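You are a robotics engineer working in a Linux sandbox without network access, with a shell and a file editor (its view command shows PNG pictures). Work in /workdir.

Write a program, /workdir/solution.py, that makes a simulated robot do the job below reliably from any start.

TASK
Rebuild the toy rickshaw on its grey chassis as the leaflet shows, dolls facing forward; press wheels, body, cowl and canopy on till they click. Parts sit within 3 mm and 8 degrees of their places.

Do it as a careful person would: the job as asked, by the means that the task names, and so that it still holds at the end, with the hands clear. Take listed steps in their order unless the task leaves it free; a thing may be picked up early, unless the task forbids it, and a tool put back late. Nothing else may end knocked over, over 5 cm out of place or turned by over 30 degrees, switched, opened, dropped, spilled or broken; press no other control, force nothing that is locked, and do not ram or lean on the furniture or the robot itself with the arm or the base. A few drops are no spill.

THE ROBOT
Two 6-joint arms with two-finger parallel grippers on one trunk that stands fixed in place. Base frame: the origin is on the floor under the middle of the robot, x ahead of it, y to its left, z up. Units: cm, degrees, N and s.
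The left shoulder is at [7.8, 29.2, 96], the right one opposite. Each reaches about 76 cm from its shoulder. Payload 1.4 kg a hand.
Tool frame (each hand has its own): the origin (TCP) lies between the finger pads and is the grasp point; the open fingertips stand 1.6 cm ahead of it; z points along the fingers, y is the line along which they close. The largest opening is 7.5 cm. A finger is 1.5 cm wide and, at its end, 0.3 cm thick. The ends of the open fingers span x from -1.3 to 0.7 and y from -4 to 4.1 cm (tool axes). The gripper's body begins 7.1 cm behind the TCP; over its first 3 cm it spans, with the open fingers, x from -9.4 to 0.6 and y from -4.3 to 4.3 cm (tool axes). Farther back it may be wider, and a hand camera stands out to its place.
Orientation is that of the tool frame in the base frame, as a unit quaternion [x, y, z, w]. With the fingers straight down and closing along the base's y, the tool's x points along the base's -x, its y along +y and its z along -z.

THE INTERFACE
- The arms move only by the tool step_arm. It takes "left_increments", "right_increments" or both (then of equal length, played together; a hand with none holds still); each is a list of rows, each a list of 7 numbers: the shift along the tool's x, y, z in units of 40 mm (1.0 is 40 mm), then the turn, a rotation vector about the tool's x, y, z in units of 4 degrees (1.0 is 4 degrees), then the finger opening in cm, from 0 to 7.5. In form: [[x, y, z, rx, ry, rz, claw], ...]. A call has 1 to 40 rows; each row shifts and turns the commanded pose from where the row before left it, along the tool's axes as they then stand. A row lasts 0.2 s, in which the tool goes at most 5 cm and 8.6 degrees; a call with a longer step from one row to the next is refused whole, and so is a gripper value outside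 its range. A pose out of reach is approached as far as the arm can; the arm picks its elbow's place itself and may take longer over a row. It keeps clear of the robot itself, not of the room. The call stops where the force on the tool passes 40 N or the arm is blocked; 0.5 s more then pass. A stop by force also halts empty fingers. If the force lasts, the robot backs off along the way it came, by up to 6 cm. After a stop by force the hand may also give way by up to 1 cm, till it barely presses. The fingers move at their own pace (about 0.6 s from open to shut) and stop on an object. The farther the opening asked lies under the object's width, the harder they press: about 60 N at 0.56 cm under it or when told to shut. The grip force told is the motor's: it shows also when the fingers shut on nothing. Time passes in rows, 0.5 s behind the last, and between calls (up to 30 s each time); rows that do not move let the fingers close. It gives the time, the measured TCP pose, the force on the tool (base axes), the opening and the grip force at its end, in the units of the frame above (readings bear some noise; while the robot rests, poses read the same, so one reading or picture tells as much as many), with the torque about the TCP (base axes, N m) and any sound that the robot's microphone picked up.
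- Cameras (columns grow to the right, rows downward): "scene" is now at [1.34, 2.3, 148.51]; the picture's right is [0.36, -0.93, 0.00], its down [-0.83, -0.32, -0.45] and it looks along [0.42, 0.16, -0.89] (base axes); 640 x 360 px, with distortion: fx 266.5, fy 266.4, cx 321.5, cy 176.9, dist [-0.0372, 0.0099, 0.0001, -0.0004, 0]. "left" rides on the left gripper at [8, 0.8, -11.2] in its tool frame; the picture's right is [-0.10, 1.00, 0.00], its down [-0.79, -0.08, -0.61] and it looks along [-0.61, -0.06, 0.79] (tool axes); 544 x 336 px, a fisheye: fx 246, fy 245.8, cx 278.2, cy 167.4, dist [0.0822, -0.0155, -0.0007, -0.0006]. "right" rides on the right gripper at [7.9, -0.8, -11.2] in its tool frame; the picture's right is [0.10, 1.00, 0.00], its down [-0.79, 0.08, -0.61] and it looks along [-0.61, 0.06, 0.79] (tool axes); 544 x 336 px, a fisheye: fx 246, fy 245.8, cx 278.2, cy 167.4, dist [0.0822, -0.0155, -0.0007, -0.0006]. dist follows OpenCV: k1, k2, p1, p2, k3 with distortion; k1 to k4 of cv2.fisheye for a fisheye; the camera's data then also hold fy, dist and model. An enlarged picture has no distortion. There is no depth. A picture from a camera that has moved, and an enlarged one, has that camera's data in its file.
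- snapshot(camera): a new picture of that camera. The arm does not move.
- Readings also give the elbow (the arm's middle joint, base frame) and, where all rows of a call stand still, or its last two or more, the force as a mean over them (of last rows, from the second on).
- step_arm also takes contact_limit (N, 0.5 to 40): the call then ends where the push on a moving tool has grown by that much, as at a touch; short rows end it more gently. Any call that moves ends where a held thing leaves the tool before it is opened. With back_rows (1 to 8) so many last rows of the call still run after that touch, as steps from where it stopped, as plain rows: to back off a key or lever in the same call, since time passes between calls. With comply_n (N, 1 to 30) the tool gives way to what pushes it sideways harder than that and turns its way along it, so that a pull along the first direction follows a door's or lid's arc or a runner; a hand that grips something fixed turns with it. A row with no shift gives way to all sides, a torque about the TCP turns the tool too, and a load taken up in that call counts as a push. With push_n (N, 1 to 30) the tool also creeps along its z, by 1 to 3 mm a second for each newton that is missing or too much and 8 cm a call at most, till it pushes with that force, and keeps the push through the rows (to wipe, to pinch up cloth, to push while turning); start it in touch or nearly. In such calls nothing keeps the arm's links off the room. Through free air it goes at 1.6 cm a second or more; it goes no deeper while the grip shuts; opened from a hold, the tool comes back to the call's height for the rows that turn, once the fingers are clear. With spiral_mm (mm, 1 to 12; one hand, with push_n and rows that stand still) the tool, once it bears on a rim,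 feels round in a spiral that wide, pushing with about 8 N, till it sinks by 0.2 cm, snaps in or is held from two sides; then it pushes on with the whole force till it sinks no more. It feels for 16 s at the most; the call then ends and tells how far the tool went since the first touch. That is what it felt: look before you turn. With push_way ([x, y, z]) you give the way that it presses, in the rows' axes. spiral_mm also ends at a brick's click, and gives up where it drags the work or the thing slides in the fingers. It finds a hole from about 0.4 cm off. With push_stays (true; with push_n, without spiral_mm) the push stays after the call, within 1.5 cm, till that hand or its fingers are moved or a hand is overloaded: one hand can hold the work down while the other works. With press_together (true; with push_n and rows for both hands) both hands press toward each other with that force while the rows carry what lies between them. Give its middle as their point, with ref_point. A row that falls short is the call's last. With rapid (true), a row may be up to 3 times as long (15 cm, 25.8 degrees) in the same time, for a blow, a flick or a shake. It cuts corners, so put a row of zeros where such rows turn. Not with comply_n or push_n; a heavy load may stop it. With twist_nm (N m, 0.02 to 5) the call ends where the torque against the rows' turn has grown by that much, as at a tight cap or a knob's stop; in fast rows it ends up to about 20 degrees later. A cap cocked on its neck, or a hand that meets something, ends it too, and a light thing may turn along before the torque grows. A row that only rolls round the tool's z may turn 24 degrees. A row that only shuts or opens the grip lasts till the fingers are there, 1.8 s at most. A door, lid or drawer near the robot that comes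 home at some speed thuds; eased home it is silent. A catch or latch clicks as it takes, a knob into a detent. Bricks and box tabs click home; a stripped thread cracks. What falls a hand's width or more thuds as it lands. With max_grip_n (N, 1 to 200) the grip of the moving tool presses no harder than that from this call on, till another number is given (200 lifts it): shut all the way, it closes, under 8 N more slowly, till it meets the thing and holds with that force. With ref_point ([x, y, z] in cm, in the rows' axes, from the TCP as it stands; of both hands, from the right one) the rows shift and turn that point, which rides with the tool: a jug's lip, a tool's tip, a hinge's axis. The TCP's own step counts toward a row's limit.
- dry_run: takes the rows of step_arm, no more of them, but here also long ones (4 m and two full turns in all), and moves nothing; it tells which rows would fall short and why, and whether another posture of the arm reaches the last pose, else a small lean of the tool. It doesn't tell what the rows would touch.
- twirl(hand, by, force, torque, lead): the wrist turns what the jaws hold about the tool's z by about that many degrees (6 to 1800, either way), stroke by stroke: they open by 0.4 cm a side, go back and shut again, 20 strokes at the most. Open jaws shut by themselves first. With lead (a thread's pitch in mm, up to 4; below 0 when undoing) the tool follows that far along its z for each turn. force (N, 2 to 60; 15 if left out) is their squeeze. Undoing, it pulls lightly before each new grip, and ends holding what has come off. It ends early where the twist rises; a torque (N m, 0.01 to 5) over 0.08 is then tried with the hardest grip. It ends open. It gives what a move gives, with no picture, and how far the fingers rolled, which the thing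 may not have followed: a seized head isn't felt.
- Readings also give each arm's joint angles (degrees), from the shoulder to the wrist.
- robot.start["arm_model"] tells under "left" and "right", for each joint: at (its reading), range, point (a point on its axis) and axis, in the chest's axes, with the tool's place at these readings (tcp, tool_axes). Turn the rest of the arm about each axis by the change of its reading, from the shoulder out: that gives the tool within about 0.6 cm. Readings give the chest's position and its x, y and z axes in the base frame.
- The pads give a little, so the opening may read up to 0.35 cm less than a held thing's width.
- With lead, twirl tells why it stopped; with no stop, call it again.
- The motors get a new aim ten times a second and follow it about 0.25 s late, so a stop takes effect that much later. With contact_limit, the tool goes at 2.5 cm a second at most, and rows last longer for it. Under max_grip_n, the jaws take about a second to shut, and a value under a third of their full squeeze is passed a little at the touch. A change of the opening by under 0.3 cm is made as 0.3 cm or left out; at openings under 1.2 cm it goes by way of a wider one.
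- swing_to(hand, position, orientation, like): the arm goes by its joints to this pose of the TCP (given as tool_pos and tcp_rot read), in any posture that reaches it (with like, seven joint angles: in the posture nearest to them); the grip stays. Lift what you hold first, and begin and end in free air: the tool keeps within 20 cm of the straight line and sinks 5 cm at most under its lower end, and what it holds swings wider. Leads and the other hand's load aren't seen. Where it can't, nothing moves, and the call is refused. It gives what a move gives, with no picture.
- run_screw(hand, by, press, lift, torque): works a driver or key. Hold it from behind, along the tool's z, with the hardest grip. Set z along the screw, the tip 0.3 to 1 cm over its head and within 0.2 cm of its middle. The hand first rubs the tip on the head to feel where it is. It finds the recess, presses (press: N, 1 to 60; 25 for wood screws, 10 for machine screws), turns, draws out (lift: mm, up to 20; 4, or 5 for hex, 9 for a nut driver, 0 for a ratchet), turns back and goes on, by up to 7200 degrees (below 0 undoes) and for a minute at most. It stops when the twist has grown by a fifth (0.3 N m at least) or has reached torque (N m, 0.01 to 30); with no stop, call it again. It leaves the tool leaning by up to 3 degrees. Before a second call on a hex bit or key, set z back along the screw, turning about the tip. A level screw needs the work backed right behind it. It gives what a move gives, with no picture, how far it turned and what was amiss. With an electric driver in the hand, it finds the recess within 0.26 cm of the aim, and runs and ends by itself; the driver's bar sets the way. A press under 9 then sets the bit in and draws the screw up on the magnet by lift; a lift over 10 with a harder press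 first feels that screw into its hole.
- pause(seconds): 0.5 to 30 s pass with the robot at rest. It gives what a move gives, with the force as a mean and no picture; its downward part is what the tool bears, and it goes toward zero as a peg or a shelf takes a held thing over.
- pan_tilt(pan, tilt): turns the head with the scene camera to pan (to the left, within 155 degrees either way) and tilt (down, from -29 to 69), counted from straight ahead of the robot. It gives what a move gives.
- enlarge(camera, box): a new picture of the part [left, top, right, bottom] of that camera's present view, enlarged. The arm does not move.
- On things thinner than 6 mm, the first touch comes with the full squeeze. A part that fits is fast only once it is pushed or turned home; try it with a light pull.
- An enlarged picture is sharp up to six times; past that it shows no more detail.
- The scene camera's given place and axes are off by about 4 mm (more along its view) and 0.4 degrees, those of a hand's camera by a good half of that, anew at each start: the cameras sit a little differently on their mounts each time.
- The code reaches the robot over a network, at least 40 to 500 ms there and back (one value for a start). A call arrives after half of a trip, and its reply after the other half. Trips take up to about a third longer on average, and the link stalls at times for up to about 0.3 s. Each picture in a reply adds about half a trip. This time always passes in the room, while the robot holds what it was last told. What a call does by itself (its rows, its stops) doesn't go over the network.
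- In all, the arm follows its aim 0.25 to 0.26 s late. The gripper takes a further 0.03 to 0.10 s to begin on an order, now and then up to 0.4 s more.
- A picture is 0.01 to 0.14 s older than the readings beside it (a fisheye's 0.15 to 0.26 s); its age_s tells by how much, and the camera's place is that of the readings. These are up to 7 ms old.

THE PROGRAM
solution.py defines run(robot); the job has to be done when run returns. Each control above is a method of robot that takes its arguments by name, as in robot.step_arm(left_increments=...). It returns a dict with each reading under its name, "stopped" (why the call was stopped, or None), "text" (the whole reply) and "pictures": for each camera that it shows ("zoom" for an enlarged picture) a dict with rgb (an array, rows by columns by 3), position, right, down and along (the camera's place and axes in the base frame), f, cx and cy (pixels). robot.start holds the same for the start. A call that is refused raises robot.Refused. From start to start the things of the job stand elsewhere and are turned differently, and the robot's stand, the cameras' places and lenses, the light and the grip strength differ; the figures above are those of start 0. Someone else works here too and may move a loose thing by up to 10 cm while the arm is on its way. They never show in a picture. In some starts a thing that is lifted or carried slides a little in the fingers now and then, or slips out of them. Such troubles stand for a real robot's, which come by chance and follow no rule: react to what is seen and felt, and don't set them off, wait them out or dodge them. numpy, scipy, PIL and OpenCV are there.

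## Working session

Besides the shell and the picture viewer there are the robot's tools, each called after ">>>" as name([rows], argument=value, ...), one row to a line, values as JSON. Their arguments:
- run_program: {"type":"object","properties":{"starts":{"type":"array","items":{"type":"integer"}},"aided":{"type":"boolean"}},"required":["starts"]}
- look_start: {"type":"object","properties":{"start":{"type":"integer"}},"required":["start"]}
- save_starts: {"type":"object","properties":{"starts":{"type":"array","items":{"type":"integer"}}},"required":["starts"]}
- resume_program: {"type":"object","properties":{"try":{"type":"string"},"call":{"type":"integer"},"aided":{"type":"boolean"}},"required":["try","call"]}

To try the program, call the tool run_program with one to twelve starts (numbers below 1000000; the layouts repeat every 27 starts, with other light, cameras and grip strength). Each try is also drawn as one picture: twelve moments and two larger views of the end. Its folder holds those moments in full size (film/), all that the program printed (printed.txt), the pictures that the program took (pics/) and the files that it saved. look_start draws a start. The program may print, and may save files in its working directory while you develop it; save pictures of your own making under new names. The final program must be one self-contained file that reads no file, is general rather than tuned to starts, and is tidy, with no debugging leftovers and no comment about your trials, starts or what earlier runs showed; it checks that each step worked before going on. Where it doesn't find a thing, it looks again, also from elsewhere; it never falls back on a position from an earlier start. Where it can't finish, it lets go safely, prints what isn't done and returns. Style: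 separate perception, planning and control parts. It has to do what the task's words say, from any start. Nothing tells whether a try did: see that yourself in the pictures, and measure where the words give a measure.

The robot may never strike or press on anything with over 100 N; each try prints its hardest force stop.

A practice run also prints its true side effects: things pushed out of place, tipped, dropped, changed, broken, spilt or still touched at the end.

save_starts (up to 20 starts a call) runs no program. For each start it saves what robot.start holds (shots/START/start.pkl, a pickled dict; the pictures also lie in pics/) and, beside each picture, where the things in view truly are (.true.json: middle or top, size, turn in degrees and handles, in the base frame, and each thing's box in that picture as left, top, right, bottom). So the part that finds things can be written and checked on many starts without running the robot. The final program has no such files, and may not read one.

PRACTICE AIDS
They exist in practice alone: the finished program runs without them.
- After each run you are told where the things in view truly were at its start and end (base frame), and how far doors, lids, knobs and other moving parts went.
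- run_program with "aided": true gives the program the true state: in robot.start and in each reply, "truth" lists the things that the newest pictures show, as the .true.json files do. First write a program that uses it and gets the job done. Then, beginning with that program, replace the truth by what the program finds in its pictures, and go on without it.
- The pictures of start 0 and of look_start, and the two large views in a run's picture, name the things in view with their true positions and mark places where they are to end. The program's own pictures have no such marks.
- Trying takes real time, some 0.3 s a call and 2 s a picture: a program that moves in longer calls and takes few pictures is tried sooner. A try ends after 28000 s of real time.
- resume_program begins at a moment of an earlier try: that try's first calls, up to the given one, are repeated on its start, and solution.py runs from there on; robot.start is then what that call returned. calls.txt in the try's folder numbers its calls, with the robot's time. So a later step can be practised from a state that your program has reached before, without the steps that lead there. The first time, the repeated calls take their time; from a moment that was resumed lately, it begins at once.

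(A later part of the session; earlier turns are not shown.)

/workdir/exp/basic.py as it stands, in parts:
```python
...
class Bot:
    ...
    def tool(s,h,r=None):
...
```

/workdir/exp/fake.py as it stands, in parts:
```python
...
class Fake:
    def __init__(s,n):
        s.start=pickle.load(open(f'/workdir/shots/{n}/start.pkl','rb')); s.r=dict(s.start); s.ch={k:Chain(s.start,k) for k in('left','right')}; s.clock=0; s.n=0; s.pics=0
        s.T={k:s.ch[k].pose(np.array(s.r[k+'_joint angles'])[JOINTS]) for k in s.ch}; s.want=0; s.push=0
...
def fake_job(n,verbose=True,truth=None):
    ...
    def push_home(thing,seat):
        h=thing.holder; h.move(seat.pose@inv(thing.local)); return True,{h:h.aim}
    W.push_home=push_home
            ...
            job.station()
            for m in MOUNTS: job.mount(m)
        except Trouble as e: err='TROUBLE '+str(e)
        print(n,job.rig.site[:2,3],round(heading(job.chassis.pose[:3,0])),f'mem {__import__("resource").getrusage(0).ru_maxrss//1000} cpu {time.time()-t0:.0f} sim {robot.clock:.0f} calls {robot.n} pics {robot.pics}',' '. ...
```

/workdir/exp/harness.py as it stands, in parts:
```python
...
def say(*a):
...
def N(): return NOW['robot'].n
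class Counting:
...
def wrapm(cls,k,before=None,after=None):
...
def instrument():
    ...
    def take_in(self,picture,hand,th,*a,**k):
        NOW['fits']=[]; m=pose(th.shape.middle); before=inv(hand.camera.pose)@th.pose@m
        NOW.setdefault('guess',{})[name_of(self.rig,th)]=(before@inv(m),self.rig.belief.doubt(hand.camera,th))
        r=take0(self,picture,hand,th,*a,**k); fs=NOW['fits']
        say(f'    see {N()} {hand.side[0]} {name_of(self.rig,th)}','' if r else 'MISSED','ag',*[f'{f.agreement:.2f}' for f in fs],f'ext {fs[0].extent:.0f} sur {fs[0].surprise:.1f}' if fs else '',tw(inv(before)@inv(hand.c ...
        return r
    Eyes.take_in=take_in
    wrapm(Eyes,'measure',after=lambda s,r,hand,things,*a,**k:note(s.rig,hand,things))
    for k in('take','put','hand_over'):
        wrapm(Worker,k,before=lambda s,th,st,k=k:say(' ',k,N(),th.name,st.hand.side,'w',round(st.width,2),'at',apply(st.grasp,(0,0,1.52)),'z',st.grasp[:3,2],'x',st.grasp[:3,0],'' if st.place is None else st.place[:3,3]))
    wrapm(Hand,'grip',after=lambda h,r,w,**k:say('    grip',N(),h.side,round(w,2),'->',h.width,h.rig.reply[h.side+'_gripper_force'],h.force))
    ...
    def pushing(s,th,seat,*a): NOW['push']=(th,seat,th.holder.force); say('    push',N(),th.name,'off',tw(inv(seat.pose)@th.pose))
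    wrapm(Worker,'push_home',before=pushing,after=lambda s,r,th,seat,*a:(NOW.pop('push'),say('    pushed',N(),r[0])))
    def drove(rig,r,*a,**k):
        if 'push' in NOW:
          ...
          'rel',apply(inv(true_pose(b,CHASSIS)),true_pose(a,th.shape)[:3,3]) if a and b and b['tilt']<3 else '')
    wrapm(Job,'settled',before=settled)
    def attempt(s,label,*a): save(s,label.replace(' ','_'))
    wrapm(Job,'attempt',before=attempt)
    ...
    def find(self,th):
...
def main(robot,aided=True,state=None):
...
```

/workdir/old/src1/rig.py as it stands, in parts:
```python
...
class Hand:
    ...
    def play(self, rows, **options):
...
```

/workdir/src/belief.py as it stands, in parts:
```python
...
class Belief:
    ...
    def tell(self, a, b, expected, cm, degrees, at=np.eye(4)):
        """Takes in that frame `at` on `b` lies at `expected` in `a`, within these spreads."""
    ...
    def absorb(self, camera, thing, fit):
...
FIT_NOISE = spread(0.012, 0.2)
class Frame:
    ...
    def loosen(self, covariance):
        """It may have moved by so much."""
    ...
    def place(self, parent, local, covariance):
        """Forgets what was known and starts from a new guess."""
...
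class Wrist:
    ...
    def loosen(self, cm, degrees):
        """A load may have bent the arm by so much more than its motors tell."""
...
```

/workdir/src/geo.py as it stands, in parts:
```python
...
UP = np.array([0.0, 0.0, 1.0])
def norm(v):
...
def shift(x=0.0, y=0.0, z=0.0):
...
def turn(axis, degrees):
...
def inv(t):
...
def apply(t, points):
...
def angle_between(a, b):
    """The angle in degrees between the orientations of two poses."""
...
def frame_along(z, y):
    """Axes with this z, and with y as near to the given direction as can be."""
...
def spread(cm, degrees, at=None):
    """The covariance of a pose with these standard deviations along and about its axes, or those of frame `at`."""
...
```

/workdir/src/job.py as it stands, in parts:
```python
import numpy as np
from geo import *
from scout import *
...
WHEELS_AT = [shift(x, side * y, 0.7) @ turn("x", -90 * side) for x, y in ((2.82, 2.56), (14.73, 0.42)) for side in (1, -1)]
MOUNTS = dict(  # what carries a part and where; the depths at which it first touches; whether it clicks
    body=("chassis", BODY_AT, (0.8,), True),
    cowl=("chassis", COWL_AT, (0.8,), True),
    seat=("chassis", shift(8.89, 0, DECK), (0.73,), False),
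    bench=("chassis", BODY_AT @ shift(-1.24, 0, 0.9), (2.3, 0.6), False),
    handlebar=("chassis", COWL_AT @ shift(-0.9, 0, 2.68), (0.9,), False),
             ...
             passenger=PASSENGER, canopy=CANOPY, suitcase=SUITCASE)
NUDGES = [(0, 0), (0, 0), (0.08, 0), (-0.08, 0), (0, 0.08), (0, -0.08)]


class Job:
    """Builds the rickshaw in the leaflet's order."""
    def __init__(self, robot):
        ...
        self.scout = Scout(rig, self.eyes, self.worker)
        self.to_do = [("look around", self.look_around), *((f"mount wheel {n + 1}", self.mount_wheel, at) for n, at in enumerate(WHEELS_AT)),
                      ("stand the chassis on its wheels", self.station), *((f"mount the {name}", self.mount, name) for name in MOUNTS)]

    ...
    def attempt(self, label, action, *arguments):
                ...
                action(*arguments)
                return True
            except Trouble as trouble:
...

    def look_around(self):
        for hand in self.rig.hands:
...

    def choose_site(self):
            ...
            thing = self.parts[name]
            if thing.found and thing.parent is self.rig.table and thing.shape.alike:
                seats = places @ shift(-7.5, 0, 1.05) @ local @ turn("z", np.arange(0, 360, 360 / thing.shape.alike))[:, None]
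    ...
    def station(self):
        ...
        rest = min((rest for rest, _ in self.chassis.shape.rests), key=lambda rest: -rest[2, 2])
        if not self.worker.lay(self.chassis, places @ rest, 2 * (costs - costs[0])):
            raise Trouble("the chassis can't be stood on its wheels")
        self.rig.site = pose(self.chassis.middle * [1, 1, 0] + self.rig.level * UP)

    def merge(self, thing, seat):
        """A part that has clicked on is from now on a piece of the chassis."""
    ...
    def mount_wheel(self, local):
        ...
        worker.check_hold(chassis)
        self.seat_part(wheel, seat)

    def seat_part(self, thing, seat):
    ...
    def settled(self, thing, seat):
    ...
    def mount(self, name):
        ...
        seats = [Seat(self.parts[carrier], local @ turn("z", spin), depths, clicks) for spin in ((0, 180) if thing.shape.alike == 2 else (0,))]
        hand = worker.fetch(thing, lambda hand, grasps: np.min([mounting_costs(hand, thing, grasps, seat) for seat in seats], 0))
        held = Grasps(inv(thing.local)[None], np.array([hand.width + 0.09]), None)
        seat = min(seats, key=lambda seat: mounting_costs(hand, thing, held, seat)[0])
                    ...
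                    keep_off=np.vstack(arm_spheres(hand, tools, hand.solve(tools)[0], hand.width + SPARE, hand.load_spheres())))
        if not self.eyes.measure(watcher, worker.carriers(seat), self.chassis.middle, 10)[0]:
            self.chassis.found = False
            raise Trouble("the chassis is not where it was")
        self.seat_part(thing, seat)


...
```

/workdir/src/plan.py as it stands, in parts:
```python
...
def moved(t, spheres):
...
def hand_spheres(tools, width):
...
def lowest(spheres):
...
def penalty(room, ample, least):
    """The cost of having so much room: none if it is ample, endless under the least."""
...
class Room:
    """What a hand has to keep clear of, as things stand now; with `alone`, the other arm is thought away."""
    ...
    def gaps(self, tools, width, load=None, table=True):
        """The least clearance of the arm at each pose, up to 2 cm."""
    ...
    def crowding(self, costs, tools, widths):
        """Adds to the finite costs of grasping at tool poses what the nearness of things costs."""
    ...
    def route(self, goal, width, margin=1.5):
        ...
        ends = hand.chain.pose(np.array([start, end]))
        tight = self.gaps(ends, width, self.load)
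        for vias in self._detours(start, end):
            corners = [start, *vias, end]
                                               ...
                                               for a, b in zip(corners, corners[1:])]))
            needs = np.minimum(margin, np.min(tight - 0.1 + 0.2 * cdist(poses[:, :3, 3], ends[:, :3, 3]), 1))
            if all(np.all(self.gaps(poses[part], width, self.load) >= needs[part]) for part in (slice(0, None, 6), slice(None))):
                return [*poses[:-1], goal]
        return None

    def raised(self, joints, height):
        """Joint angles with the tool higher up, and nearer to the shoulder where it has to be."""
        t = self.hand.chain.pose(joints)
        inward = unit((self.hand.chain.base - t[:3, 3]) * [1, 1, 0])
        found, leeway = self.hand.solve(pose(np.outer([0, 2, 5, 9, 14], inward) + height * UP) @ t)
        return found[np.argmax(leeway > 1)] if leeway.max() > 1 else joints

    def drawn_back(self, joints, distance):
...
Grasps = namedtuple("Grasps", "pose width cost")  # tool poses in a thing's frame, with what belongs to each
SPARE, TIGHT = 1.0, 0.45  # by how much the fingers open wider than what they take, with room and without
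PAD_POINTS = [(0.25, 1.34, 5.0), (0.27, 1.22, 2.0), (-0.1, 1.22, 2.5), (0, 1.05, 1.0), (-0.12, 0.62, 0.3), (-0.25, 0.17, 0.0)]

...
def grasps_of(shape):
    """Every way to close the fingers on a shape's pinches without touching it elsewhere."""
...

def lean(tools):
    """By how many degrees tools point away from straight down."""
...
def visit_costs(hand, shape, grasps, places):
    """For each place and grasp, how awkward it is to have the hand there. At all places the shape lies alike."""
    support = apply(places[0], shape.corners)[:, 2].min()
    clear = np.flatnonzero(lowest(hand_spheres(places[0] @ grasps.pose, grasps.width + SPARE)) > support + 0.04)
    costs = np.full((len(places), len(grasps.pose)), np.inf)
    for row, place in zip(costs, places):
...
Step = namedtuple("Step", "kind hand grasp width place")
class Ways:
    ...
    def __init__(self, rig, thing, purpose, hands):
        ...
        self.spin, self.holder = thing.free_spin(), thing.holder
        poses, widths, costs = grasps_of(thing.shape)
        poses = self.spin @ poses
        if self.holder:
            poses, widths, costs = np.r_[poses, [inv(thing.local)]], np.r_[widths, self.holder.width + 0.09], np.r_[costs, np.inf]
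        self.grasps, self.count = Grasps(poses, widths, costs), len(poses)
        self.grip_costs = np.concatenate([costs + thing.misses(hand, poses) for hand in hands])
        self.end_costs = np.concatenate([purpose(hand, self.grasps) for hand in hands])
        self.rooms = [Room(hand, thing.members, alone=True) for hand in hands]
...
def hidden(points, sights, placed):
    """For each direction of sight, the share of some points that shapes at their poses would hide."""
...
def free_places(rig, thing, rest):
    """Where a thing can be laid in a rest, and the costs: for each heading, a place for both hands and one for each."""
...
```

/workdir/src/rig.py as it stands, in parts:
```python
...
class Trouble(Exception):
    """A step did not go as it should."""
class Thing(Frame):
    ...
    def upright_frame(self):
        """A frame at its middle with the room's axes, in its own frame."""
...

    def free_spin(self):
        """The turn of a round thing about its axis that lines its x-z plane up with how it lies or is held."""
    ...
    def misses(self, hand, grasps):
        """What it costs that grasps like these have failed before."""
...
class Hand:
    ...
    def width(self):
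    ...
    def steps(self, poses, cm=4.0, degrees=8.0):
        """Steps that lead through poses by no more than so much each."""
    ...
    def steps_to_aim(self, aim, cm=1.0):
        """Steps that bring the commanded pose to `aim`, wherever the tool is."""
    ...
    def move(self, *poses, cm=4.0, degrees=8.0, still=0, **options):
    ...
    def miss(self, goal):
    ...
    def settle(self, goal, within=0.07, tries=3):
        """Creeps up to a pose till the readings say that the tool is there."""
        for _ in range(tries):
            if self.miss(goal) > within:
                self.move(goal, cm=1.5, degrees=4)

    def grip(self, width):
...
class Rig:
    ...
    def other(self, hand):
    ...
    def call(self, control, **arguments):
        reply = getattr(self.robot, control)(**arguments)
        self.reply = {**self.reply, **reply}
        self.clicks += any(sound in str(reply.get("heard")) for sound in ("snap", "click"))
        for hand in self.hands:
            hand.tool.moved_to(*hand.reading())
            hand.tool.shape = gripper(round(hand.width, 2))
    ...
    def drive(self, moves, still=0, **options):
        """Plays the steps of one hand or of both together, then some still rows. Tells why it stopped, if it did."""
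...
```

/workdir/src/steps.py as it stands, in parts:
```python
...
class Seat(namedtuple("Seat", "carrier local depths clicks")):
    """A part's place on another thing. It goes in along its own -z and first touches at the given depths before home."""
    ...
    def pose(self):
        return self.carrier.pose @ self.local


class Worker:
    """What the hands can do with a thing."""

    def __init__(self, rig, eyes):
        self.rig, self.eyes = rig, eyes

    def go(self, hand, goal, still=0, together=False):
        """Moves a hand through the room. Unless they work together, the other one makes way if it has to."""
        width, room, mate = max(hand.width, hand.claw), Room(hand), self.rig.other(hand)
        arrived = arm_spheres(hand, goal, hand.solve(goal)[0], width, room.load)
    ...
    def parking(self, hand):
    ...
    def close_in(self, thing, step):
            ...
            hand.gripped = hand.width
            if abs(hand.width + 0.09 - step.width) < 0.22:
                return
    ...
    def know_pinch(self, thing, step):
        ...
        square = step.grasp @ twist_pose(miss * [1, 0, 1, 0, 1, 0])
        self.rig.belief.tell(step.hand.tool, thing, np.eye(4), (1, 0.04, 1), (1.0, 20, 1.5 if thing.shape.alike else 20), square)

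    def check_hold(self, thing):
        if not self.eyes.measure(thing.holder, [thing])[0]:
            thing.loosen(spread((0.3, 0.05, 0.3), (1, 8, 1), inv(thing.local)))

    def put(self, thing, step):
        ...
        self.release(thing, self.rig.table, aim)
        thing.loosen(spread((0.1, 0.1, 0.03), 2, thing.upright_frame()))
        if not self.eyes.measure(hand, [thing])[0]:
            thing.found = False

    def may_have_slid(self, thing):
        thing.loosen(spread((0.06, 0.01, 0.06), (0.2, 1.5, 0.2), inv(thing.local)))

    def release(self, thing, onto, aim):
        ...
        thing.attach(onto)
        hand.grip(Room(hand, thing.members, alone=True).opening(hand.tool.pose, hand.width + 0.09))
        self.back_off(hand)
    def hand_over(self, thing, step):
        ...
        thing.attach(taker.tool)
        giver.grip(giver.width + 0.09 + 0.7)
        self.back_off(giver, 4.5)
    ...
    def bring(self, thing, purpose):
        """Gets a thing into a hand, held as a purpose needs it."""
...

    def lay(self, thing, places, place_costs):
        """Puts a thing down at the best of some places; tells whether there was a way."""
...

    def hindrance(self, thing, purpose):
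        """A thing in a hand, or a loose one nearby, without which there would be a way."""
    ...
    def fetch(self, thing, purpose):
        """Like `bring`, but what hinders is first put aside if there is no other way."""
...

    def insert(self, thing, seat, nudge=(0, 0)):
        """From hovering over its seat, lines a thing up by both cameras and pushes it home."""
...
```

View /tmp/a.png

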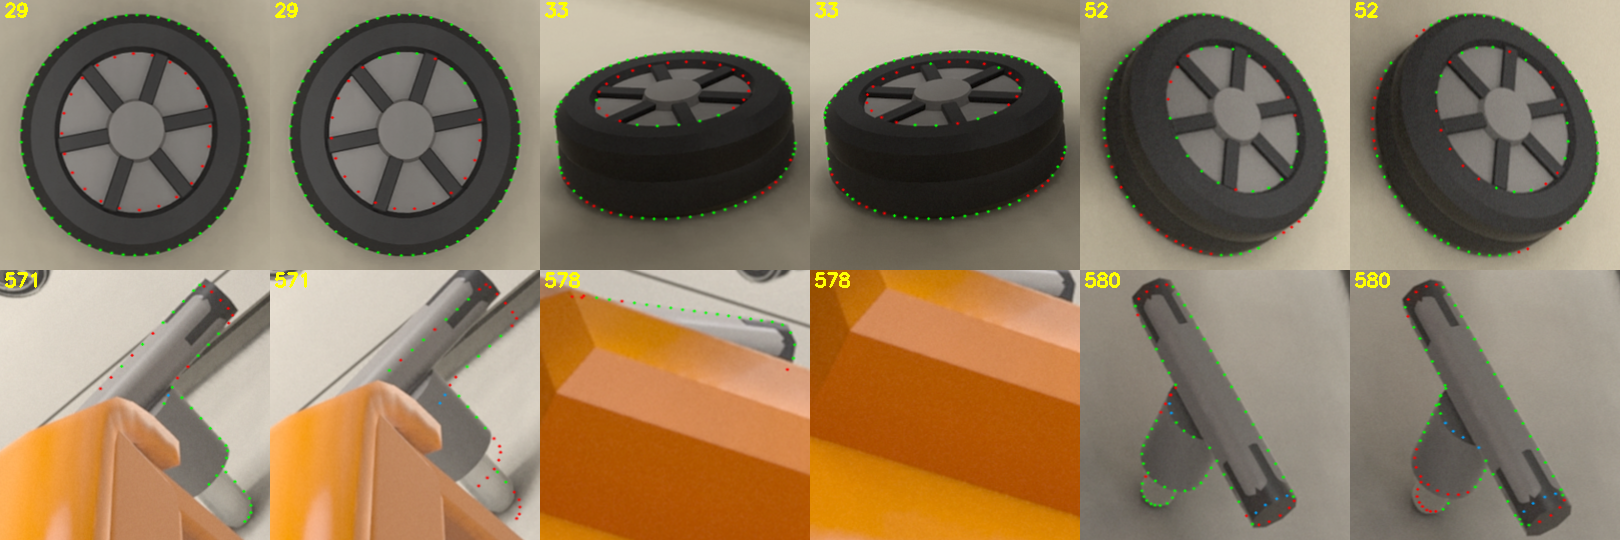

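```bash
cd /workdir; cat > src/eyes.py <<'EOF'
import numpy as np
from geo import *
from rig import *
from plan import *


class Eyes:
    """Measures things in the hands' pictures and tells the belief."""

    def __init__(self, rig):
        self.rig = rig

    def others(self, hand, thing):
        view = inv(hand.camera.pose)
        return [(other.shape, view @ other.pose) for other in self.rig.scenery if other is not thing]

    def fit(self, picture, hand, thing, extra=0):
        doubt = self.rig.belief.doubt(hand.camera, thing) + FIT_NOISE + extra
        return Fit(picture, thing.shape, inv(hand.camera.pose) @ thing.pose, doubt, self.others(hand, thing))

    def take_in(self, picture, hand, thing):
        """Fits a thing where it is believed to be, or else a little beside that.
        Tells whether it was seen there; None if it should be hidden."""
        fit = first = self.fit(picture, hand, thing)
        if fit.extent < 1.5:
            return None
        astray = isinstance(thing, Thing) and thing.holder is not hand
        leeway = (0.1, 2) if fit.surprise > 4 else None
        for cm, degrees in ((0.1, 2), (0.3, 5), (0.9, 12)):
            if fit.agreement < 0.85 and isinstance(thing, Thing):
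                wobble = astray * spread(cm / 3, degrees / 6, inv(thing.pose) @ hand.tool.pose)
                second = self.fit(picture, hand, thing, thing.play(cm, degrees) + wobble)
                if second.agreement > max(fit.agreement + 0.08, 0.6) and second.extent > 0.7 * first.extent:
                    fit, leeway = second, (cm, degrees)
        if fit.agreement < 0.55 or fit.extent < 1.5:
            return False
        if leeway and isinstance(thing, Thing):
            thing.loosen(thing.play(*leeway))
            hand.tool.loosen(astray * leeway[0] / 3, astray * leeway[1] / 6)
        self.rig.belief.absorb(hand.camera, thing, fit)
        return True

    def measure(self, hand, things, point=None, radius=None):
        """Takes an enlarged picture about the first thing, or a point, and tells which things were seen in it."""
        point = things[0].middle if point is None else point
        picture = hand.picture(point, radius or things[0].shape.reach + 1.5)
        return [self.take_in(picture, hand, thing) for thing in things]

    def know_fingers(self, hand):
        """Finds how the camera sits on the hand."""
        return self.measure(hand, [hand.tool], apply(hand.tool.pose, (0, 0, -0.5)), 6.5)[0]
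EOF
python - <<'EOF'
p='/workdir/src/rig.py'; s=open(p).read()
s=s.replace('''    def free_spin(self):''','''    def play(self, cm, degrees):
        """The covariance of a slide by about so much, between the pads or on what it stands on."""
        if isinstance(self.parent, Wrist):
            return spread((cm, cm / 5, cm), (degrees / 4, degrees, degrees / 4), inv(self.local))
        return spread((cm, cm, cm / 4), (degrees / 4, degrees / 4, degrees), self.upright_frame())

    def free_spin(self):''')
s=s.replace('''        """Creeps up to a pose till the readings say that the tool is there."""
        for _ in range(tries):
            if self.miss(goal) > within:
                self.move(goal, cm=1.5, degrees=4)
''','''        """Creeps up to a pose till the readings say that the tool is there, or it meets something."""
        free = self.force
        for _ in range(tries):
            if self.miss(goal) < within or norm(self.force - free) > 6 or self.move(goal, cm=1.5, degrees=4, contact_limit=10):
                return
''')
s=s.replace('''        reply = getattr(self.robot, control)(**arguments)
''','''        try:
            reply = getattr(self.robot, control)(**arguments)
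        except self.robot.Refused as refusal:
            raise Trouble(f"{control} was refused: {refusal}")
''')
open(p,'w').write(s)

p='/workdir/src/plan.py'; s=open(p).read()
s=s.replace('''        tight = self.gaps(ends, width, self.load)
''','''        tight, low = self.gaps(ends, width, self.load), self.heights(ends, width)
''')
s=s.replace('''            needs = np.minimum(margin, np.min(tight - 0.1 + 0.2 * cdist(poses[:, :3, 3], ends[:, :3, 3]), 1))
            if all(np.all(self.gaps(poses[part], width, self.load) >= needs[part]) for part in (slice(0, None, 6), slice(None))):
                return [*poses[:-1], goal]
        return None
''','''            needs = np.minimum(margin, np.min(tight - 0.1 + 0.2 * cdist(poses[:, :3, 3], ends[:, :3, 3]), 1))
            cruising = np.minimum(5, np.min(low - 2 + 0.5 * cdist(poses[:, :2, 3], ends[:, :2, 3]), 1))
            if np.all(self.heights(poses, width) > cruising) and all(
                    np.all(self.gaps(poses[part], width, self.load) >= needs[part]) for part in (slice(0, None, 6), slice(None))):
                return [*poses[:-1], goal]
        return None

    def heights(self, tools, width):
        """How far the hand and its load are over the table."""
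        spheres = [hand_spheres(tools, width), *([] if self.load is None else [moved(tools, self.load)])]
        return lowest(np.concatenate(spheres, -2)) - self.level
''')
s=s.replace('''    clear = np.flatnonzero(lowest(hand_spheres(places[0] @ grasps.pose, grasps.width + SPARE)) > support + 0.04)
''','''    least = np.where(np.isfinite(grasps.cost), 0.04, -0.15)
    clear = np.flatnonzero(lowest(hand_spheres(places[0] @ grasps.pose, grasps.width + SPARE)) > support + least)
''')
s=s.replace('''def lean(tools):''','''def present_grasp(thing):
    """The grasp in which a thing is held. It can be kept, but not be taken anew."""
    return Grasps(inv(thing.local)[None], np.array([thing.holder.width + PAD_GIVE]), np.array([np.inf]))


def lean(tools):''')
s=s.replace('''        poses, widths, costs = grasps_of(thing.shape)
        poses = self.spin @ poses
        if self.holder:
            poses, widths, costs = np.r_[poses, [inv(thing.local)]], np.r_[widths, self.holder.width + 0.09], np.r_[costs, np.inf]
        self.grasps, self.count = Grasps(poses, widths, costs), len(poses)
        self.grip_costs = np.concatenate([costs + thing.misses(hand, poses) for hand in hands])
''','''        self.grasps = grasps_of(thing.shape)._replace(pose=self.spin @ grasps_of(thing.shape).pose)
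        if self.holder:
            self.grasps = Grasps(*map(np.concatenate, zip(self.grasps, present_grasp(thing))))
        self.count = len(self.grasps.pose)
        self.grip_costs = np.concatenate([self.grasps.cost + thing.misses(hand, self.grasps.pose) for hand in hands])
''')
s=s.replace('''PAD_POINTS = [''','''PAD_GIVE = 0.09  # by how much the opening reads less than what is gripped
PAD_POINTS = [''')
open(p,'w').write(s)

p='/workdir/src/steps.py'; s=open(p).read()
s=s.replace("+ 0.09 - step","+ PAD_GIVE - step").replace("hand.width + 0.09))","hand.width + PAD_GIVE))").replace("giver.width + 0.09 + 0.7","giver.width + 0.8")
s=s.replace('''        return self.carrier.pose @ self.local
''','''        return self.carrier.pose @ self.local

    def offset(self, thing):
        """By how many cm and degrees a thing is off this place."""
        off = inv(self.pose) @ thing.pose
        turns = turn("z", np.arange(0, 360, 360 / (thing.shape.alike or 360)))
        return norm(apply(off, thing.shape.middle) - thing.shape.middle), angle_between(off, turns).min()

    def holds(self, thing):
        cm, degrees = self.offset(thing)
        return thing.found and thing.parent is self.carrier and cm < 0.24 and degrees < 5.5
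''')
s=s.replace('''        self.rig.belief.tell(step.hand.tool, thing, np.eye(4), (1, 0.04, 1), (1.0, 20, 1.5 if thing.shape.alike else 20), square)
''','''        if thing.shape.round:
            axial = pose(square[:3, 3], frame_along(UP, square[:3, 1]))
            self.rig.belief.tell(step.hand.tool, thing, inv(square) @ axial, (1, 0.04, 1), (1, 20, 20), axial)
        else:
            self.rig.belief.tell(step.hand.tool, thing, np.eye(4), (1, 0.04, 1), (1, 20, 1.5), square)
''')
s=s.replace('''            thing.loosen(spread((0.3, 0.05, 0.3), (1, 8, 1), inv(thing.local)))
''','''            thing.loosen(thing.play(0.3, 6))
''')
s=s.replace('''        thing.loosen(spread((0.06, 0.01, 0.06), (0.2, 1.5, 0.2), inv(thing.local)))
''','''        thing.loosen(thing.play(0.06, 1.5))
''')
s=s.replace('''        thing.loosen(spread((0.1, 0.1, 0.03), 2, thing.upright_frame()))
        if not self.eyes.measure(hand, [thing])[0]:
''','''        thing.loosen(spread((0.1, 0.1, 0.05), 2, thing.upright_frame()))
        if not self.eyes.measure(hand, [thing])[0]:
''')
a=s.index('    def lay('); b=s.index('    def hindrance')
s=s[:a]+'''    def lay(self, thing, choices):
        """Puts a thing down at the best of some places; tells whether there was a way.
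        Each choice holds places at which the thing lies alike, and their costs."""
        places = np.concatenate([places for places, _ in choices])

        def costs(hand, grasps):
            return np.vstack([visit_costs(hand, thing.shape, grasps, places) + extra[:, None] for places, extra in choices])

        hand = self.bring(thing, lambda hand, grasps: costs(hand, grasps).min(0))
        if hand:
            held = present_grasp(thing)
            left = Room(hand, alone=True).crowding(costs(hand, held)[:, 0], places @ held.pose, held.width.repeat(len(places)))
            if np.isfinite(left.min()):
                self.put(thing, Step("put", hand, held.pose[0], held.width[0], places[left.argmin()]))
                return True
        return False

    def set_aside(self, thing):
        """Puts a thing down on a free spot away from where it is, in whichever steady way it can, and best upright."""
        choices = []
        for rest, steadiness in thing.shape.rests:
            places, costs = free_places(self.rig, thing, rest @ inv(thing.free_spin())) if steadiness >= 8 else ([], [])
            if len(places):
                near = norm(apply(places, thing.shape.middle) - thing.middle) < 12
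                choices.append((places, costs + 6 * near + penalty(steadiness, 18, 8) + 3 * (rest[2, 2] < 0.9)))
        if not (choices and self.lay(thing, choices)):
            raise Trouble(f"the {thing.name} can't be put aside")

'''+s[b:]
a=s.index('    def insert(')
s=s[:a]+'''    def look_at_seat(self, hands, thing, seat, also=()):
        point = apply(seat.pose, thing.shape.middle * [1, 1, 0.5] + 0.5 * UP)
        things = [*self.carriers(seat), thing, *also]
        return [self.eyes.measure(hand, things, point, max(thing.shape.reach + 1.5, 5))[things.index(thing)] for hand in hands]

    @staticmethod
    def carriers(seat):
        carrier = seat.carrier
        return [carrier.parent, carrier] if isinstance(carrier.parent, Thing) else [carrier]

    def line_up(self, thing, seat, nudge):
        """From hovering over its seat, brings a thing to just short of its last touch, guided by both cameras."""
        hand = thing.holder
        hands = [hand, self.rig.other(hand)]

        def goal(height):
            return seat.pose @ shift(*nudge, height) @ inv(thing.local)

        self.may_have_slid(thing)
        self.look_at_seat(hands, thing, seat)
        for depth in seat.depths:
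            hand.move(goal(depth + 0.3), cm=1, still=2, contact_limit=8)
            for _ in range(2):
                self.look_at_seat(hands, thing, seat)
                aside = norm(((goal(0) - hand.tool.pose)[:3, 3] @ seat.pose[:3, :3])[:2])
                hand.settle(goal(depth + 0.15), 0.05, 4)
                if aside < 0.12:
                    break

    def push_home(self, thing, seat):
        """Pushes along the seat's axis in small steps and eases off again; tells whether the thing went home.
        A hand that holds the carrier keeps it in its place."""
        hand, holder, rig = thing.holder, seat.carrier.holder, self.rig
        axis, free, clicks = seat.pose[:3, 2], hand.force, rig.clicks
        slack = {who: inv(who.tool.read) @ who.aim for who in (hand, holder) if who}
        anchor, home = holder and holder.tool.pose, False
        for _ in range(40):
            moves = {hand: hand.steps_to_aim(pose(-0.2 * axis) @ hand.aim)}
            if holder:
                moves[holder] = holder.steps([anchor], 1.5, 4)
            stopped = rig.drive(moves)
            push, height = (hand.force - free) @ axis, (inv(seat.pose) @ thing.pose)[2, 3]
            deep = height < 0.5 * seat.depths[-1]
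            home = rig.clicks > clicks if seat.clicks else deep and push > (3 if height < 0.08 else 9)
            if home or stopped or push > (33 if deep else 7):
                break
        rig.drive({who: who.steps_to_aim(who.tool.read @ rest) for who, rest in slack.items()})
        return home

    def insert(self, thing, seat):
        """Brings a held thing into its seat and lets go of it."""
        hand, clicks, spot = thing.holder, self.rig.clicks, pose(seat.local[:3, 3])
        self.go(hand, seat.pose @ shift(z=seat.depths[0] + 1.6) @ inv(thing.local), still=2, together=True)
        for nudge in NUDGES:
            self.line_up(thing, seat, nudge)
            if seat.clicks and self.rig.clicks > clicks or self.push_home(thing, seat):
                break
            hand.move(seat.pose @ shift(z=seat.depths[0] + 0.8) @ inv(thing.local), cm=1, still=2)
            seat.carrier.loosen(spread((0.06, 0.06, 0.02), (0.3, 0.3, 0.8), spot))
        else:
            thing.failures.append((hand, inv(thing.local)))
            raise Trouble(f"the {thing.name} does not go home")
        self.release(thing, seat.carrier, hand.aim)
        self.carriers(seat)[0].loosen(spread(0.08, (0.3, 0.3, 1), inv(self.carriers(seat)[0].pose) @ seat.pose))


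NUDGES = [(0, 0), (0, 0), (0.08, 0), (-0.08, 0), (0, 0.08), (0, -0.08)]
'''
open(p,'w').write(s)

p='/workdir/src/job.py'; s=open(p).read()
s=s.replace('NUDGES = [(0, 0), (0, 0), (0.08, 0), (-0.08, 0), (0, 0.08), (0, -0.08)]\n','')
a=s.index('        self.to_do = ['); b=s.index('    def look_around')
s=s[:a]+'''        self.stationed = False

    def steps_left(self):
        """What is still to do, in its order: a label, a method and its arguments."""
        rig, mounted = self.rig, sum(wheel not in self.rig.things for wheel in self.wheels)
        return [*[("look around", self.look_around)] * (rig.site is None),
                *((f"mount wheel {n + 1}", self.mount_wheel, at) for n, at in enumerate(WHEELS_AT) if n >= mounted),
                *[("stand the chassis on its wheels", self.station)] * (not self.is_standing()),
                *((f"mount the {name}", self.mount, name) for name in MOUNTS if not self.is_mounted(name))]

    def is_standing(self):
        return self.stationed and not self.chassis.holder and self.chassis.pose[2, 2] > 0.95

    def seat_of(self, name):
        carrier, *rest = MOUNTS[name]
        return Seat(self.parts[carrier], *rest)

    def is_mounted(self, name):
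        return self.parts[name] not in self.rig.things or self.seat_of(name).holds(self.parts[name])

    def run(self):
        tries = Counter()
        while self.steps_left() and tries[self.steps_left()[0][0]] < 7:
            label = self.steps_left()[0][0]
            tries[label] += 1
            self.attempt(label)
        self.finish()

    def attempt(self, label):
        try:
            for thing in self.rig.things:
                if not thing.found and self.rig.site is not None:
                    self.scout.find(thing)
            for _, action, *arguments in self.steps_left()[:1]:
                action(*arguments)
        except Trouble as trouble:
            print(f"Trying to {label}: {trouble}")

    def finish(self):
        """Puts down what is still held, takes the hands away and tells how things stand."""
        left = [label for label, *_ in self.steps_left()]
        for hand in self.rig.hands:
            try:
                if hand.load:
                    self.worker.set_aside(hand.load)
                self.worker.go(hand, self.worker.parking(hand))
            except Trouble as trouble:
                print(f"Clearing the {hand.side} hand: {trouble}")
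        print("Not done: " + ", ".join(left) if left else "The rickshaw is built.")

'''+s[b:]
s=s.replace("if thing.found and thing.parent is self.rig.table and thing.shape.alike:","if thing.found and thing.parent is self.rig.table and carrier == \"chassis\":")
s=s.replace("lay(self.chassis, places @ rest, 2 * (costs - costs[0])):","lay(self.chassis, [(places @ rest, 2 * (costs - costs[0]))]):")
s=s.replace('''        self.rig.site = pose(self.chassis.middle * [1, 1, 0] + self.rig.level * UP)
''','''        self.rig.site, self.stationed = pose(self.chassis.middle * [1, 1, 0] + self.rig.level * UP), True
''')
a=s.index('        self.seat_part(wheel, seat)'); b=s.index('        hand = worker.fetch(thing, lambda')
s=s[:a]+'''        worker.insert(wheel, seat)
        self.merge(wheel, seat)

    def mount(self, name):
        rig, worker, thing, seat = self.rig, self.worker, self.parts[name], self.seat_of(name)
        seats, depths = [seat._replace(local=seat.local @ turn("z", spin)) for spin in (0, 180)[:thing.shape.alike]], seat.depths
'''+s[b:]
s=s.replace("held = Grasps(inv(thing.local)[None], np.array([hand.width + 0.09]), None)","held = present_grasp(thing)")
s=s.replace('''        if not self.eyes.measure(watcher, worker.carriers(seat), self.chassis.middle, 10)[0]:
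            self.chassis.found = False
            raise Trouble("the chassis is not where it was")
        self.seat_part(thing, seat)
''','''        if not any(self.eyes.measure(who, self.chassis.members, self.chassis.middle, 10)[0] for who in (watcher, hand)):
            self.chassis.found = False
            raise Trouble("the chassis is not where it was")
        worker.insert(thing, seat)
        if seat.clicks:
            self.merge(thing, seat)
        else:
            self.check_seat(thing, seat, [hand, watcher])

    def check_seat(self, thing, seat, hands):
        """Sees how a part sits that has just been let go, and whether the other loose ones have kept their places."""
        others = [part for part in self.chassis.members if part not in (thing, *self.worker.carriers(seat))]
        thing.loosen(spread(0.1, 2, pose(thing.shape.middle)))
        for part in others:
            part.loosen(part.play(0.02, 1))
        thing.found = any(self.worker.look_at_seat(hands, thing, seat, others))
        if not seat.holds(thing):
            raise Trouble(f"the {thing.name} does not sit right")
''')
s=s.replace("import numpy as np\n","from collections import Counter\nimport numpy as np\n",1)
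open(p,'w').write(s)

p='/workdir/exp/harness.py'; s=open(p).read()
s=s.replace("say('    pushed',N(),r[0])","say('    pushed',N(),r)")
s=s.replace("    wrapm(Job,'settled',before=settled)\n","""    wrapm(Job,'merge',before=settled)
    cs=Job.check_seat
    def check_seat(s,th,seat,*a):
        try: cs(s,th,seat,*a)
        finally: settled(s,th,seat)
    Job.check_seat=check_seat
""")
s=s.replace("'' if r else 'MISSED'","'' if r else 'hidden' if r is None else 'MISSED'")
open(p,'w').write(s)
p='/workdir/exp/fake.py'; s=open(p).read()
s=s.replace("return True,{h:h.aim}","return True").replace("s.r=dict(s.start);","s.r=dict(s.start); s.Refused=KeyError;")
s=s.replace("            for m in MOUNTS: job.mount(m)\n","            for m in MOUNTS: job.mount(m)\n            job.finish()\n")
open(p,'w').write(s)
EOF
cat > solution.py <<'EOF'
import sys
sys.path.insert(0, '/workdir/exp')
import harness


def run(robot):
    harness.main(robot)
EOF
time bash exp/fk.sh
```

```text
The rickshaw is built.
0 [27.  2.] -100 mem 239 cpu 41 sim 416 calls 257 pics 138 tR:ch tL:wheel tL:wheel pR:ch tR:ch tL:wheel tL:wheel pR:ch tL:body tR:cowl tR:seat tL:bench tR:hb pR:hb tL:hb tR:drv pR:drv tL:drv tL:pas tR:can tR:su 
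The rickshaw is built.
1 [39.  4.] -80 mem 239 cpu 30 sim 413 calls 256 pics 138 tR:ch tL:wheel tL:wheel pR:ch tR:ch tL:wheel tL:wheel pR:ch tL:body tR:cowl tR:seat tL:bench tR:hb pR:hb tL:hb tR:drv tL:pas pL:pas tL:pas tR:can tR:su 
The rickshaw is built.
2 [31.  9.] 80 mem 295 cpu 34 sim 427 calls 255 pics 138 tL:ch pL:ch tR:ch tL:wheel tL:wheel pR:ch tR:ch tL:wheel tL:wheel pR:ch tL:body tL:cowl tL:seat pL:seat tL:seat tL:bench tR:hb tR:drv tL:pas tR:can tR:su 
The rickshaw is built.
3 [44. 10.] -100 mem 302 cpu 33 sim 429 calls 272 pics 143 tR:ch tL:wheel tL:wheel pR:ch tR:ch tL:wheel tL:wheel pR:ch tL:ch pL:ch tL:body tR:cowl tR:seat tL:bench tR:hb tR:drv pR:drv tL:drv tL:pas pL:pas tL:pas tR:can tR:su 
The rickshaw is built.
4 [36. 14.] 0 mem 302 cpu 27 sim 421 calls 256 pics 138 tL:ch pL:ch tR:ch tL:wheel tL:wheel pR:ch tR:ch tL:wheel tL:wheel pR:ch tL:ch pL:ch tL:body tL:cowl tL:seat tL:bench tR:hb tR:drv tL:pas tR:can tL:su 
The rickshaw is built.
5 [41. 18.] -80 mem 316 cpu 31 sim 436 calls 272 pics 143 tR:ch tL:wheel tL:wheel pR:ch tR:ch tL:wheel tL:wheel pR:ch tL:ch pL:ch tL:body tL:cowl tL:seat tL:bench tR:hb pR:hb tL:hb tR:drv tL:pas pL:pas tL:pas tL:can tL:su 
The rickshaw is built.
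6 [34.  7.] -180 mem 316 cpu 20 sim 400 calls 241 pics 133 tR:ch tL:wheel tL:wheel pR:ch tR:ch tL:wheel tL:wheel pR:ch tL:body tR:cowl tR:seat tL:bench tR:hb pR:hb tL:hb tR:drv tL:pas tR:can tR:su 
The rickshaw is built.
7 [40.  6.] 140 mem 316 cpu 16 sim 401 calls 239 pics 133 tR:ch tL:wheel tL:wheel pR:ch tR:ch tL:wheel tL:wheel pR:ch tL:body tR:cowl tR:seat tL:bench tR:hb tR:drv pR:drv tL:drv tL:pas tR:can tR:su 
The rickshaw is built.
8 [36. 12.] 60 mem 316 cpu 15 sim 401 calls 239 pics 133 tL:ch pL:ch tR:ch tL:wheel tL:wheel pR:ch tR:ch tL:wheel tL:wheel pR:ch tL:body tL:cowl tL:seat tL:bench tR:hb tR:drv tL:pas tR:can tR:su 
The rickshaw is built.
9 [37.  6.] -180 mem 224 cpu 27 sim 399 calls 242 pics 133 tL:ch pL:ch tR:ch tL:wheel tL:wheel pR:ch tR:ch tL:wheel tL:wheel pR:ch tL:body tR:cowl tR:seat tL:bench tR:hb tR:drv tL:pas tR:can tR:su 
The rickshaw is built.
10 [37.  5.] -40 mem 241 cpu 29 sim 398 calls 241 pics 133 tL:ch pL:ch tR:ch tL:wheel tL:wheel pR:ch tR:ch tL:wheel tL:wheel pR:ch tL:body tR:cowl tR:seat tL:bench tR:hb tR:drv tL:pas tR:can tR:su 
The rickshaw is built.
11 [34.  6.] 180 mem 241 cpu 24 sim 378 calls 225 pics 128 tR:ch tL:wheel tL:wheel pR:ch tR:ch tL:wheel tL:wheel pR:ch tL:body tR:cowl tR:seat tL:bench tR:hb tR:drv tL:pas tR:can tR:su 
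12 [39. 10.] -20 mem 259 cpu 26 sim 366 calls 223 pics 123 tL:ch pL:ch tR:ch tL:wheel tL:wheel pR:ch tR:ch tL:wheel tL:wheel pR:ch tL:body tR:cowl tL:seat tL:bench tR:hb tR:drv tL:pas tR:can TROUBLE no grasp of the su will do
The rickshaw is built.
13 [37.  6.] -40 mem 264 cpu 30 sim 399 calls 239 pics 133 tR:ch tL:wheel tL:wheel pR:ch tR:ch tL:wheel tL:wheel pR:ch tL:body tR:cowl tR:seat tL:bench tR:hb tR:drv pR:drv tR:drv tL:pas tR:can tR:su 
The rickshaw is built.
14 [35.  3.] -100 mem 317 cpu 40 sim 437 calls 273 pics 143 tR:ch tL:wheel tL:wheel pR:ch tR:ch tL:wheel tL:wheel pR:ch tL:body tR:cowl tR:seat tL:bench tR:can pR:can tR:hb pR:hb tR:hb tR:drv pR:drv tR:drv tL:pas tL:can tR:su 
The rickshaw is built.
15 [37.  3.] -100 mem 320 cpu 33 sim 445 calls 273 pics 143 tL:ch pL:ch tR:ch tL:wheel tL:wheel pR:ch tR:ch tL:wheel tL:wheel pR:ch tL:ch pL:ch tL:body tR:cowl tR:seat tL:bench tR:hb tR:drv pR:drv tR:drv tL:pas tR:can tR:su 
The rickshaw is built.
16 [34.  7.] -160 mem 331 cpu 17 sim 399 calls 241 pics 133 tR:ch tL:wheel tL:wheel pR:ch tR:ch tL:wheel tL:wheel pR:ch tL:body tR:cowl tR:seat tL:bench tR:hb pR:hb tR:hb tL:drv tL:pas tR:can tR:su 
real	4m7.510s
user	7m27.020s
sys	0m11.112s
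```

>>> run_program(starts=[11,13,7,0], aided=true)

```text
start 11: the program ran to its end; ended at 2512 s after 2390 calls; force stops 1, the hardest at 40 N; side effects: none; picture: runs/017_start11/film.png
truly, at the start (base frame, cm): rickshaw chassis middle [48.7, 5.6, 75.0], turned -26.0 degrees; rear bench middle [50.5, 34.2, 76.4], turned -81.0 degrees; passenger doll middle [51.7, 26.3, 76.4], turned -81.0 degrees; driver seat middle [37.2, -8.7, 76.0], turned -93.0 degrees; driver doll middle [33.5, -24.5, 76.4], turned -76.0 degrees; handlebar middle [57.1, -30.1, 75.3], turned 20.0 degrees; toy suitcase middle [37.1, -31.6, 75.2], turned -151.0 degrees; rickshaw wheel middle [38.8, 44.1, 74.9], turned -81.0 degrees; rickshaw wheel middle [39.9, 37.2, 74.9], turned -81.0 degrees; rickshaw wheel middle [41.0, 30.2, 74.9], turned -81.0 degrees; rickshaw wheel middle [42.1, 23.3, 74.9], turned -81.0 degrees; rear body middle [49.0, 43.8, 76.0], turned -81.0 degrees; front cowl middle [47.4, -10.5, 75.7], turned -93.0 degrees; rickshaw canopy middle [46.5, -26.1, 77.6], turned -93.0 degrees; white parts tray middle [41.8, -20.1, 74.8], turned -93.0 degrees; cream parts tray middle [46.2, 34.6, 74.7], turned -81.0 degrees
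truly, at the end (base frame, cm): rickshaw chassis middle [34.7, 6.5, 76.0], turned 180.0 degrees; rear bench middle [50.7, 34.5, 76.4], turned -80.0 degrees; passenger doll middle [52.1, 26.6, 76.4], turned -80.0 degrees; driver seat middle [37.2, -8.7, 76.0], turned -93.0 degrees; driver doll middle [33.5, -24.5, 76.4], turned -76.0 degrees; handlebar middle [57.1, -30.1, 75.3], turned 20.0 degrees; toy suitcase middle [37.1, -31.6, 75.2], turned -151.0 degrees; rickshaw wheel middle [42.7, 13.4, 74.5], turned 113.0 degrees; rickshaw wheel middle [27.6, 5.6, 75.7], turned 176.0 degrees; rickshaw wheel middle [39.5, 9.6, 75.7], turned 0.0 degrees; rickshaw wheel middle [39.4, 3.5, 75.7], turned -3.0 degrees; rear body middle [49.1, 44.0, 76.0], turned -80.0 degrees; front cowl middle [47.4, -10.5, 75.7], turned -93.0 degrees; rickshaw canopy middle [46.5, -26.1, 77.6], turned -93.0 degrees; cream parts tray middle [46.4, 34.7, 74.7], turned -80.0 degrees; white parts tray middle [41.8, -20.1, 74.8], turned -93.0 degrees

start 13: the program ran to its end; ended at 817 s after 720 calls; force stops 0; side effects: none; picture: runs/017_start13/film.png
truly, at the start (base frame, cm): rickshaw chassis middle [42.0, 6.2, 75.0], turned -96.0 degrees; rear bench middle [53.5, 32.8, 76.4], turned -87.0 degrees; passenger doll middle [53.9, 24.8, 76.4], turned -87.0 degrees; driver seat middle [41.9, -10.2, 76.0], turned -89.0 degrees; driver doll middle [59.8, -21.1, 76.0], turned 38.0 degrees; handlebar middle [44.9, -16.3, 75.7], turned 158.0 degrees; toy suitcase middle [42.1, -31.4, 75.2], turned -89.0 degrees; rickshaw wheel middle [43.0, 43.8, 74.9], turned -87.0 degrees; rickshaw wheel middle [43.3, 36.8, 74.9], turned -87.0 degrees; rickshaw wheel middle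 [43.6, 29.8, 74.9], turned -87.0 degrees; rickshaw wheel middle [43.9, 22.8, 74.9], turned -87.0 degrees; rear body middle [53.1, 42.4, 76.0], turned -87.0 degrees; front cowl middle [52.2, -11.4, 75.7], turned -89.0 degrees; rickshaw canopy middle [53.2, -30.0, 77.5], turned 4.0 degrees; white parts tray middle [47.2, -21.3, 74.8], turned -89.0 degrees; cream parts tray middle [49.3, 33.6, 74.7], turned -87.0 degrees
truly, at the end (base frame, cm): rickshaw chassis middle [36.9, 5.9, 76.0], turned -42.0 degrees; rear bench middle [32.7, 9.6, 79.1], turned -42.0 degrees; passenger doll middle [43.1, 14.5, 74.9], turned 6.0 degrees; driver seat middle [37.6, 5.1, 77.8], turned -42.0 degrees; driver doll middle [37.7, 5.1, 80.2], turned -80.0 degrees; handlebar middle [39.5, 3.6, 79.4], turned 137.0 degrees; toy suitcase middle [42.1, -31.4, 75.2], turned -89.0 degrees; rickshaw wheel middle [41.5, 0.4, 75.7], turned 138.0 degrees; rickshaw wheel middle [31.3, 6.8, 75.7], turned 136.0 degrees; rear body middle [33.8, 8.7, 77.8], turned -42.0 degrees; front cowl middle [40.9, 2.2, 77.6], turned -43.0 degrees; rickshaw canopy middle [53.2, -30.0, 77.5], turned 4.0 degrees; white parts tray middle [47.2, -21.3, 74.8], turned -89.0 degrees; cream parts tray middle [54.7, 24.6, 74.7], turned -84.0 degrees

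start 7: the program ran to its end; ended at 746 s after 613 calls; force stops 2, the hardest at 47 N; side effects: none; picture: runs/017_start7/film.png
truly, at the start (base frame, cm): rickshaw chassis middle [39.2, 6.1, 75.0], turned 8.0 degrees; rear bench middle [55.3, 34.5, 76.4], turned -94.0 degrees; passenger doll middle [54.8, 26.5, 76.4], turned -94.0 degrees; driver seat middle [44.4, -10.3, 76.0], turned -93.0 degrees; driver doll middle [39.1, -23.0, 76.4], turned -106.0 degrees; handlebar middle [43.7, -35.7, 75.7], turned -55.0 degrees; toy suitcase middle [41.9, -28.2, 75.2], turned 96.0 degrees; rickshaw wheel middle [46.0, 46.6, 74.9], turned -94.0 degrees; rickshaw wheel middle [45.6, 39.7, 74.9], turned -94.0 degrees; rickshaw wheel middle [45.1, 32.7, 74.9], turned -94.0 degrees; rickshaw wheel middle [44.7, 25.7, 74.9], turned -94.0 degrees; rear body middle [55.9, 44.1, 76.0], turned -94.0 degrees; front cowl middle [54.5, -12.2, 75.7], turned -93.0 degrees; rickshaw canopy middle [52.9, -23.8, 77.6], turned 58.0 degrees; white parts tray middle [48.9, -21.7, 74.8], turned -93.0 degrees; cream parts tray middle [51.2, 35.8, 74.7], turned -94.0 degrees
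truly, at the end (base frame, cm): rickshaw chassis middle [38.7, 3.2, 76.0], turned -66.0 degrees; rear bench middle [36.4, 8.3, 79.1], turned -66.0 degrees; passenger doll middle [54.8, 26.5, 76.4], turned -94.0 degrees; driver seat middle [39.1, 2.1, 77.8], turned -66.0 degrees; driver doll middle [39.1, -23.0, 76.4], turned -106.0 degrees; handlebar middle [43.8, -34.1, 74.9], turned 178.0 degrees; toy suitcase middle [41.9, -28.2, 75.2], turned 96.0 degrees; rickshaw wheel middle [40.7, -3.7, 75.7], turned 114.0 degrees; rickshaw wheel middle [42.5, -2.9, 75.7], turned -66.0 degrees; rickshaw wheel middle [33.9, 6.2, 75.7], turned -66.0 degrees; rear body middle [37.0, 7.0, 77.8], turned -66.0 degrees; front cowl middle [40.9, -1.9, 77.5], turned -65.0 degrees; rickshaw canopy middle [52.9, -23.8, 77.6], turned 58.0 degrees; cream parts tray middle [51.2, 35.8, 74.7], turned -94.0 degrees; white parts tray middle [48.9, -21.7, 74.8], turned -93.0 degrees

start 0: the program ran to its end; ended at 860 s after 852 calls; force stops 3, the hardest at 48 N; side effects: none; picture: runs/017_start0/film.png
truly, at the start (base frame, cm): rickshaw chassis middle [34.5, 14.9, 75.0], turned -17.0 degrees; rear bench middle [48.3, 48.0, 76.4], turned -82.0 degrees; passenger doll middle [49.4, 40.1, 76.4], turned -82.0 degrees; driver seat middle [39.2, 0.0, 76.0], turned -91.0 degrees; driver doll middle [34.3, -22.9, 76.4], turned 77.0 degrees; handlebar middle [52.2, -5.7, 74.9], turned -90.0 degrees; toy suitcase middle [43.2, -23.0, 75.2], turned 90.0 degrees; rickshaw wheel middle [36.7, 57.9, 74.9], turned -82.0 degrees; rickshaw wheel middle [37.7, 51.0, 74.9], turned -82.0 degrees; rickshaw wheel middle [38.7, 44.0, 74.9], turned -82.0 degrees; rickshaw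 wheel middle [39.8, 37.1, 74.9], turned -82.0 degrees; rear body middle [46.8, 57.5, 76.0], turned -82.0 degrees; front cowl middle [49.4, -1.5, 75.7], turned -91.0 degrees; rickshaw canopy middle [49.1, -17.0, 77.6], turned -91.0 degrees; white parts tray middle [44.2, -11.2, 74.8], turned -91.0 degrees; cream parts tray middle [44.0, 48.4, 74.7], turned -82.0 degrees
truly, at the end (base frame, cm): rickshaw chassis middle [29.9, -9.4, 76.0], turned -96.0 degrees; rear bench middle [48.3, 48.0, 76.4], turned -82.0 degrees; passenger doll middle [49.4, 40.1, 76.4], turned -82.0 degrees; driver seat middle [40.1, -5.4, 76.0], turned -92.0 degrees; driver doll middle [34.5, -27.2, 76.4], turned 76.0 degrees; handlebar middle [52.8, -10.5, 74.9], turned -92.0 degrees; toy suitcase middle [43.4, -27.5, 75.2], turned 88.0 degrees; rickshaw wheel middle [28.2, -16.4, 75.7], turned 101.0 degrees; rickshaw wheel middle [30.2, -16.6, 75.7], turned 82.0 degrees; rickshaw wheel middle [27.4, -4.4, 75.7], turned 84.0 degrees; rickshaw wheel middle [33.5, -5.0, 75.7], turned -96.0 degrees; rear body middle [33.4, 8.9, 75.6], turned -92.0 degrees; front cowl middle [50.1, -6.2, 75.7], turned -92.0 degrees; rickshaw canopy middle [49.5, -21.7, 77.6], turned -92.0 degrees; cream parts tray middle [44.0, 48.4, 74.7], turned -82.0 degrees; white parts tray middle [44.7, -15.8, 74.8], turned -92.0 degrees
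```

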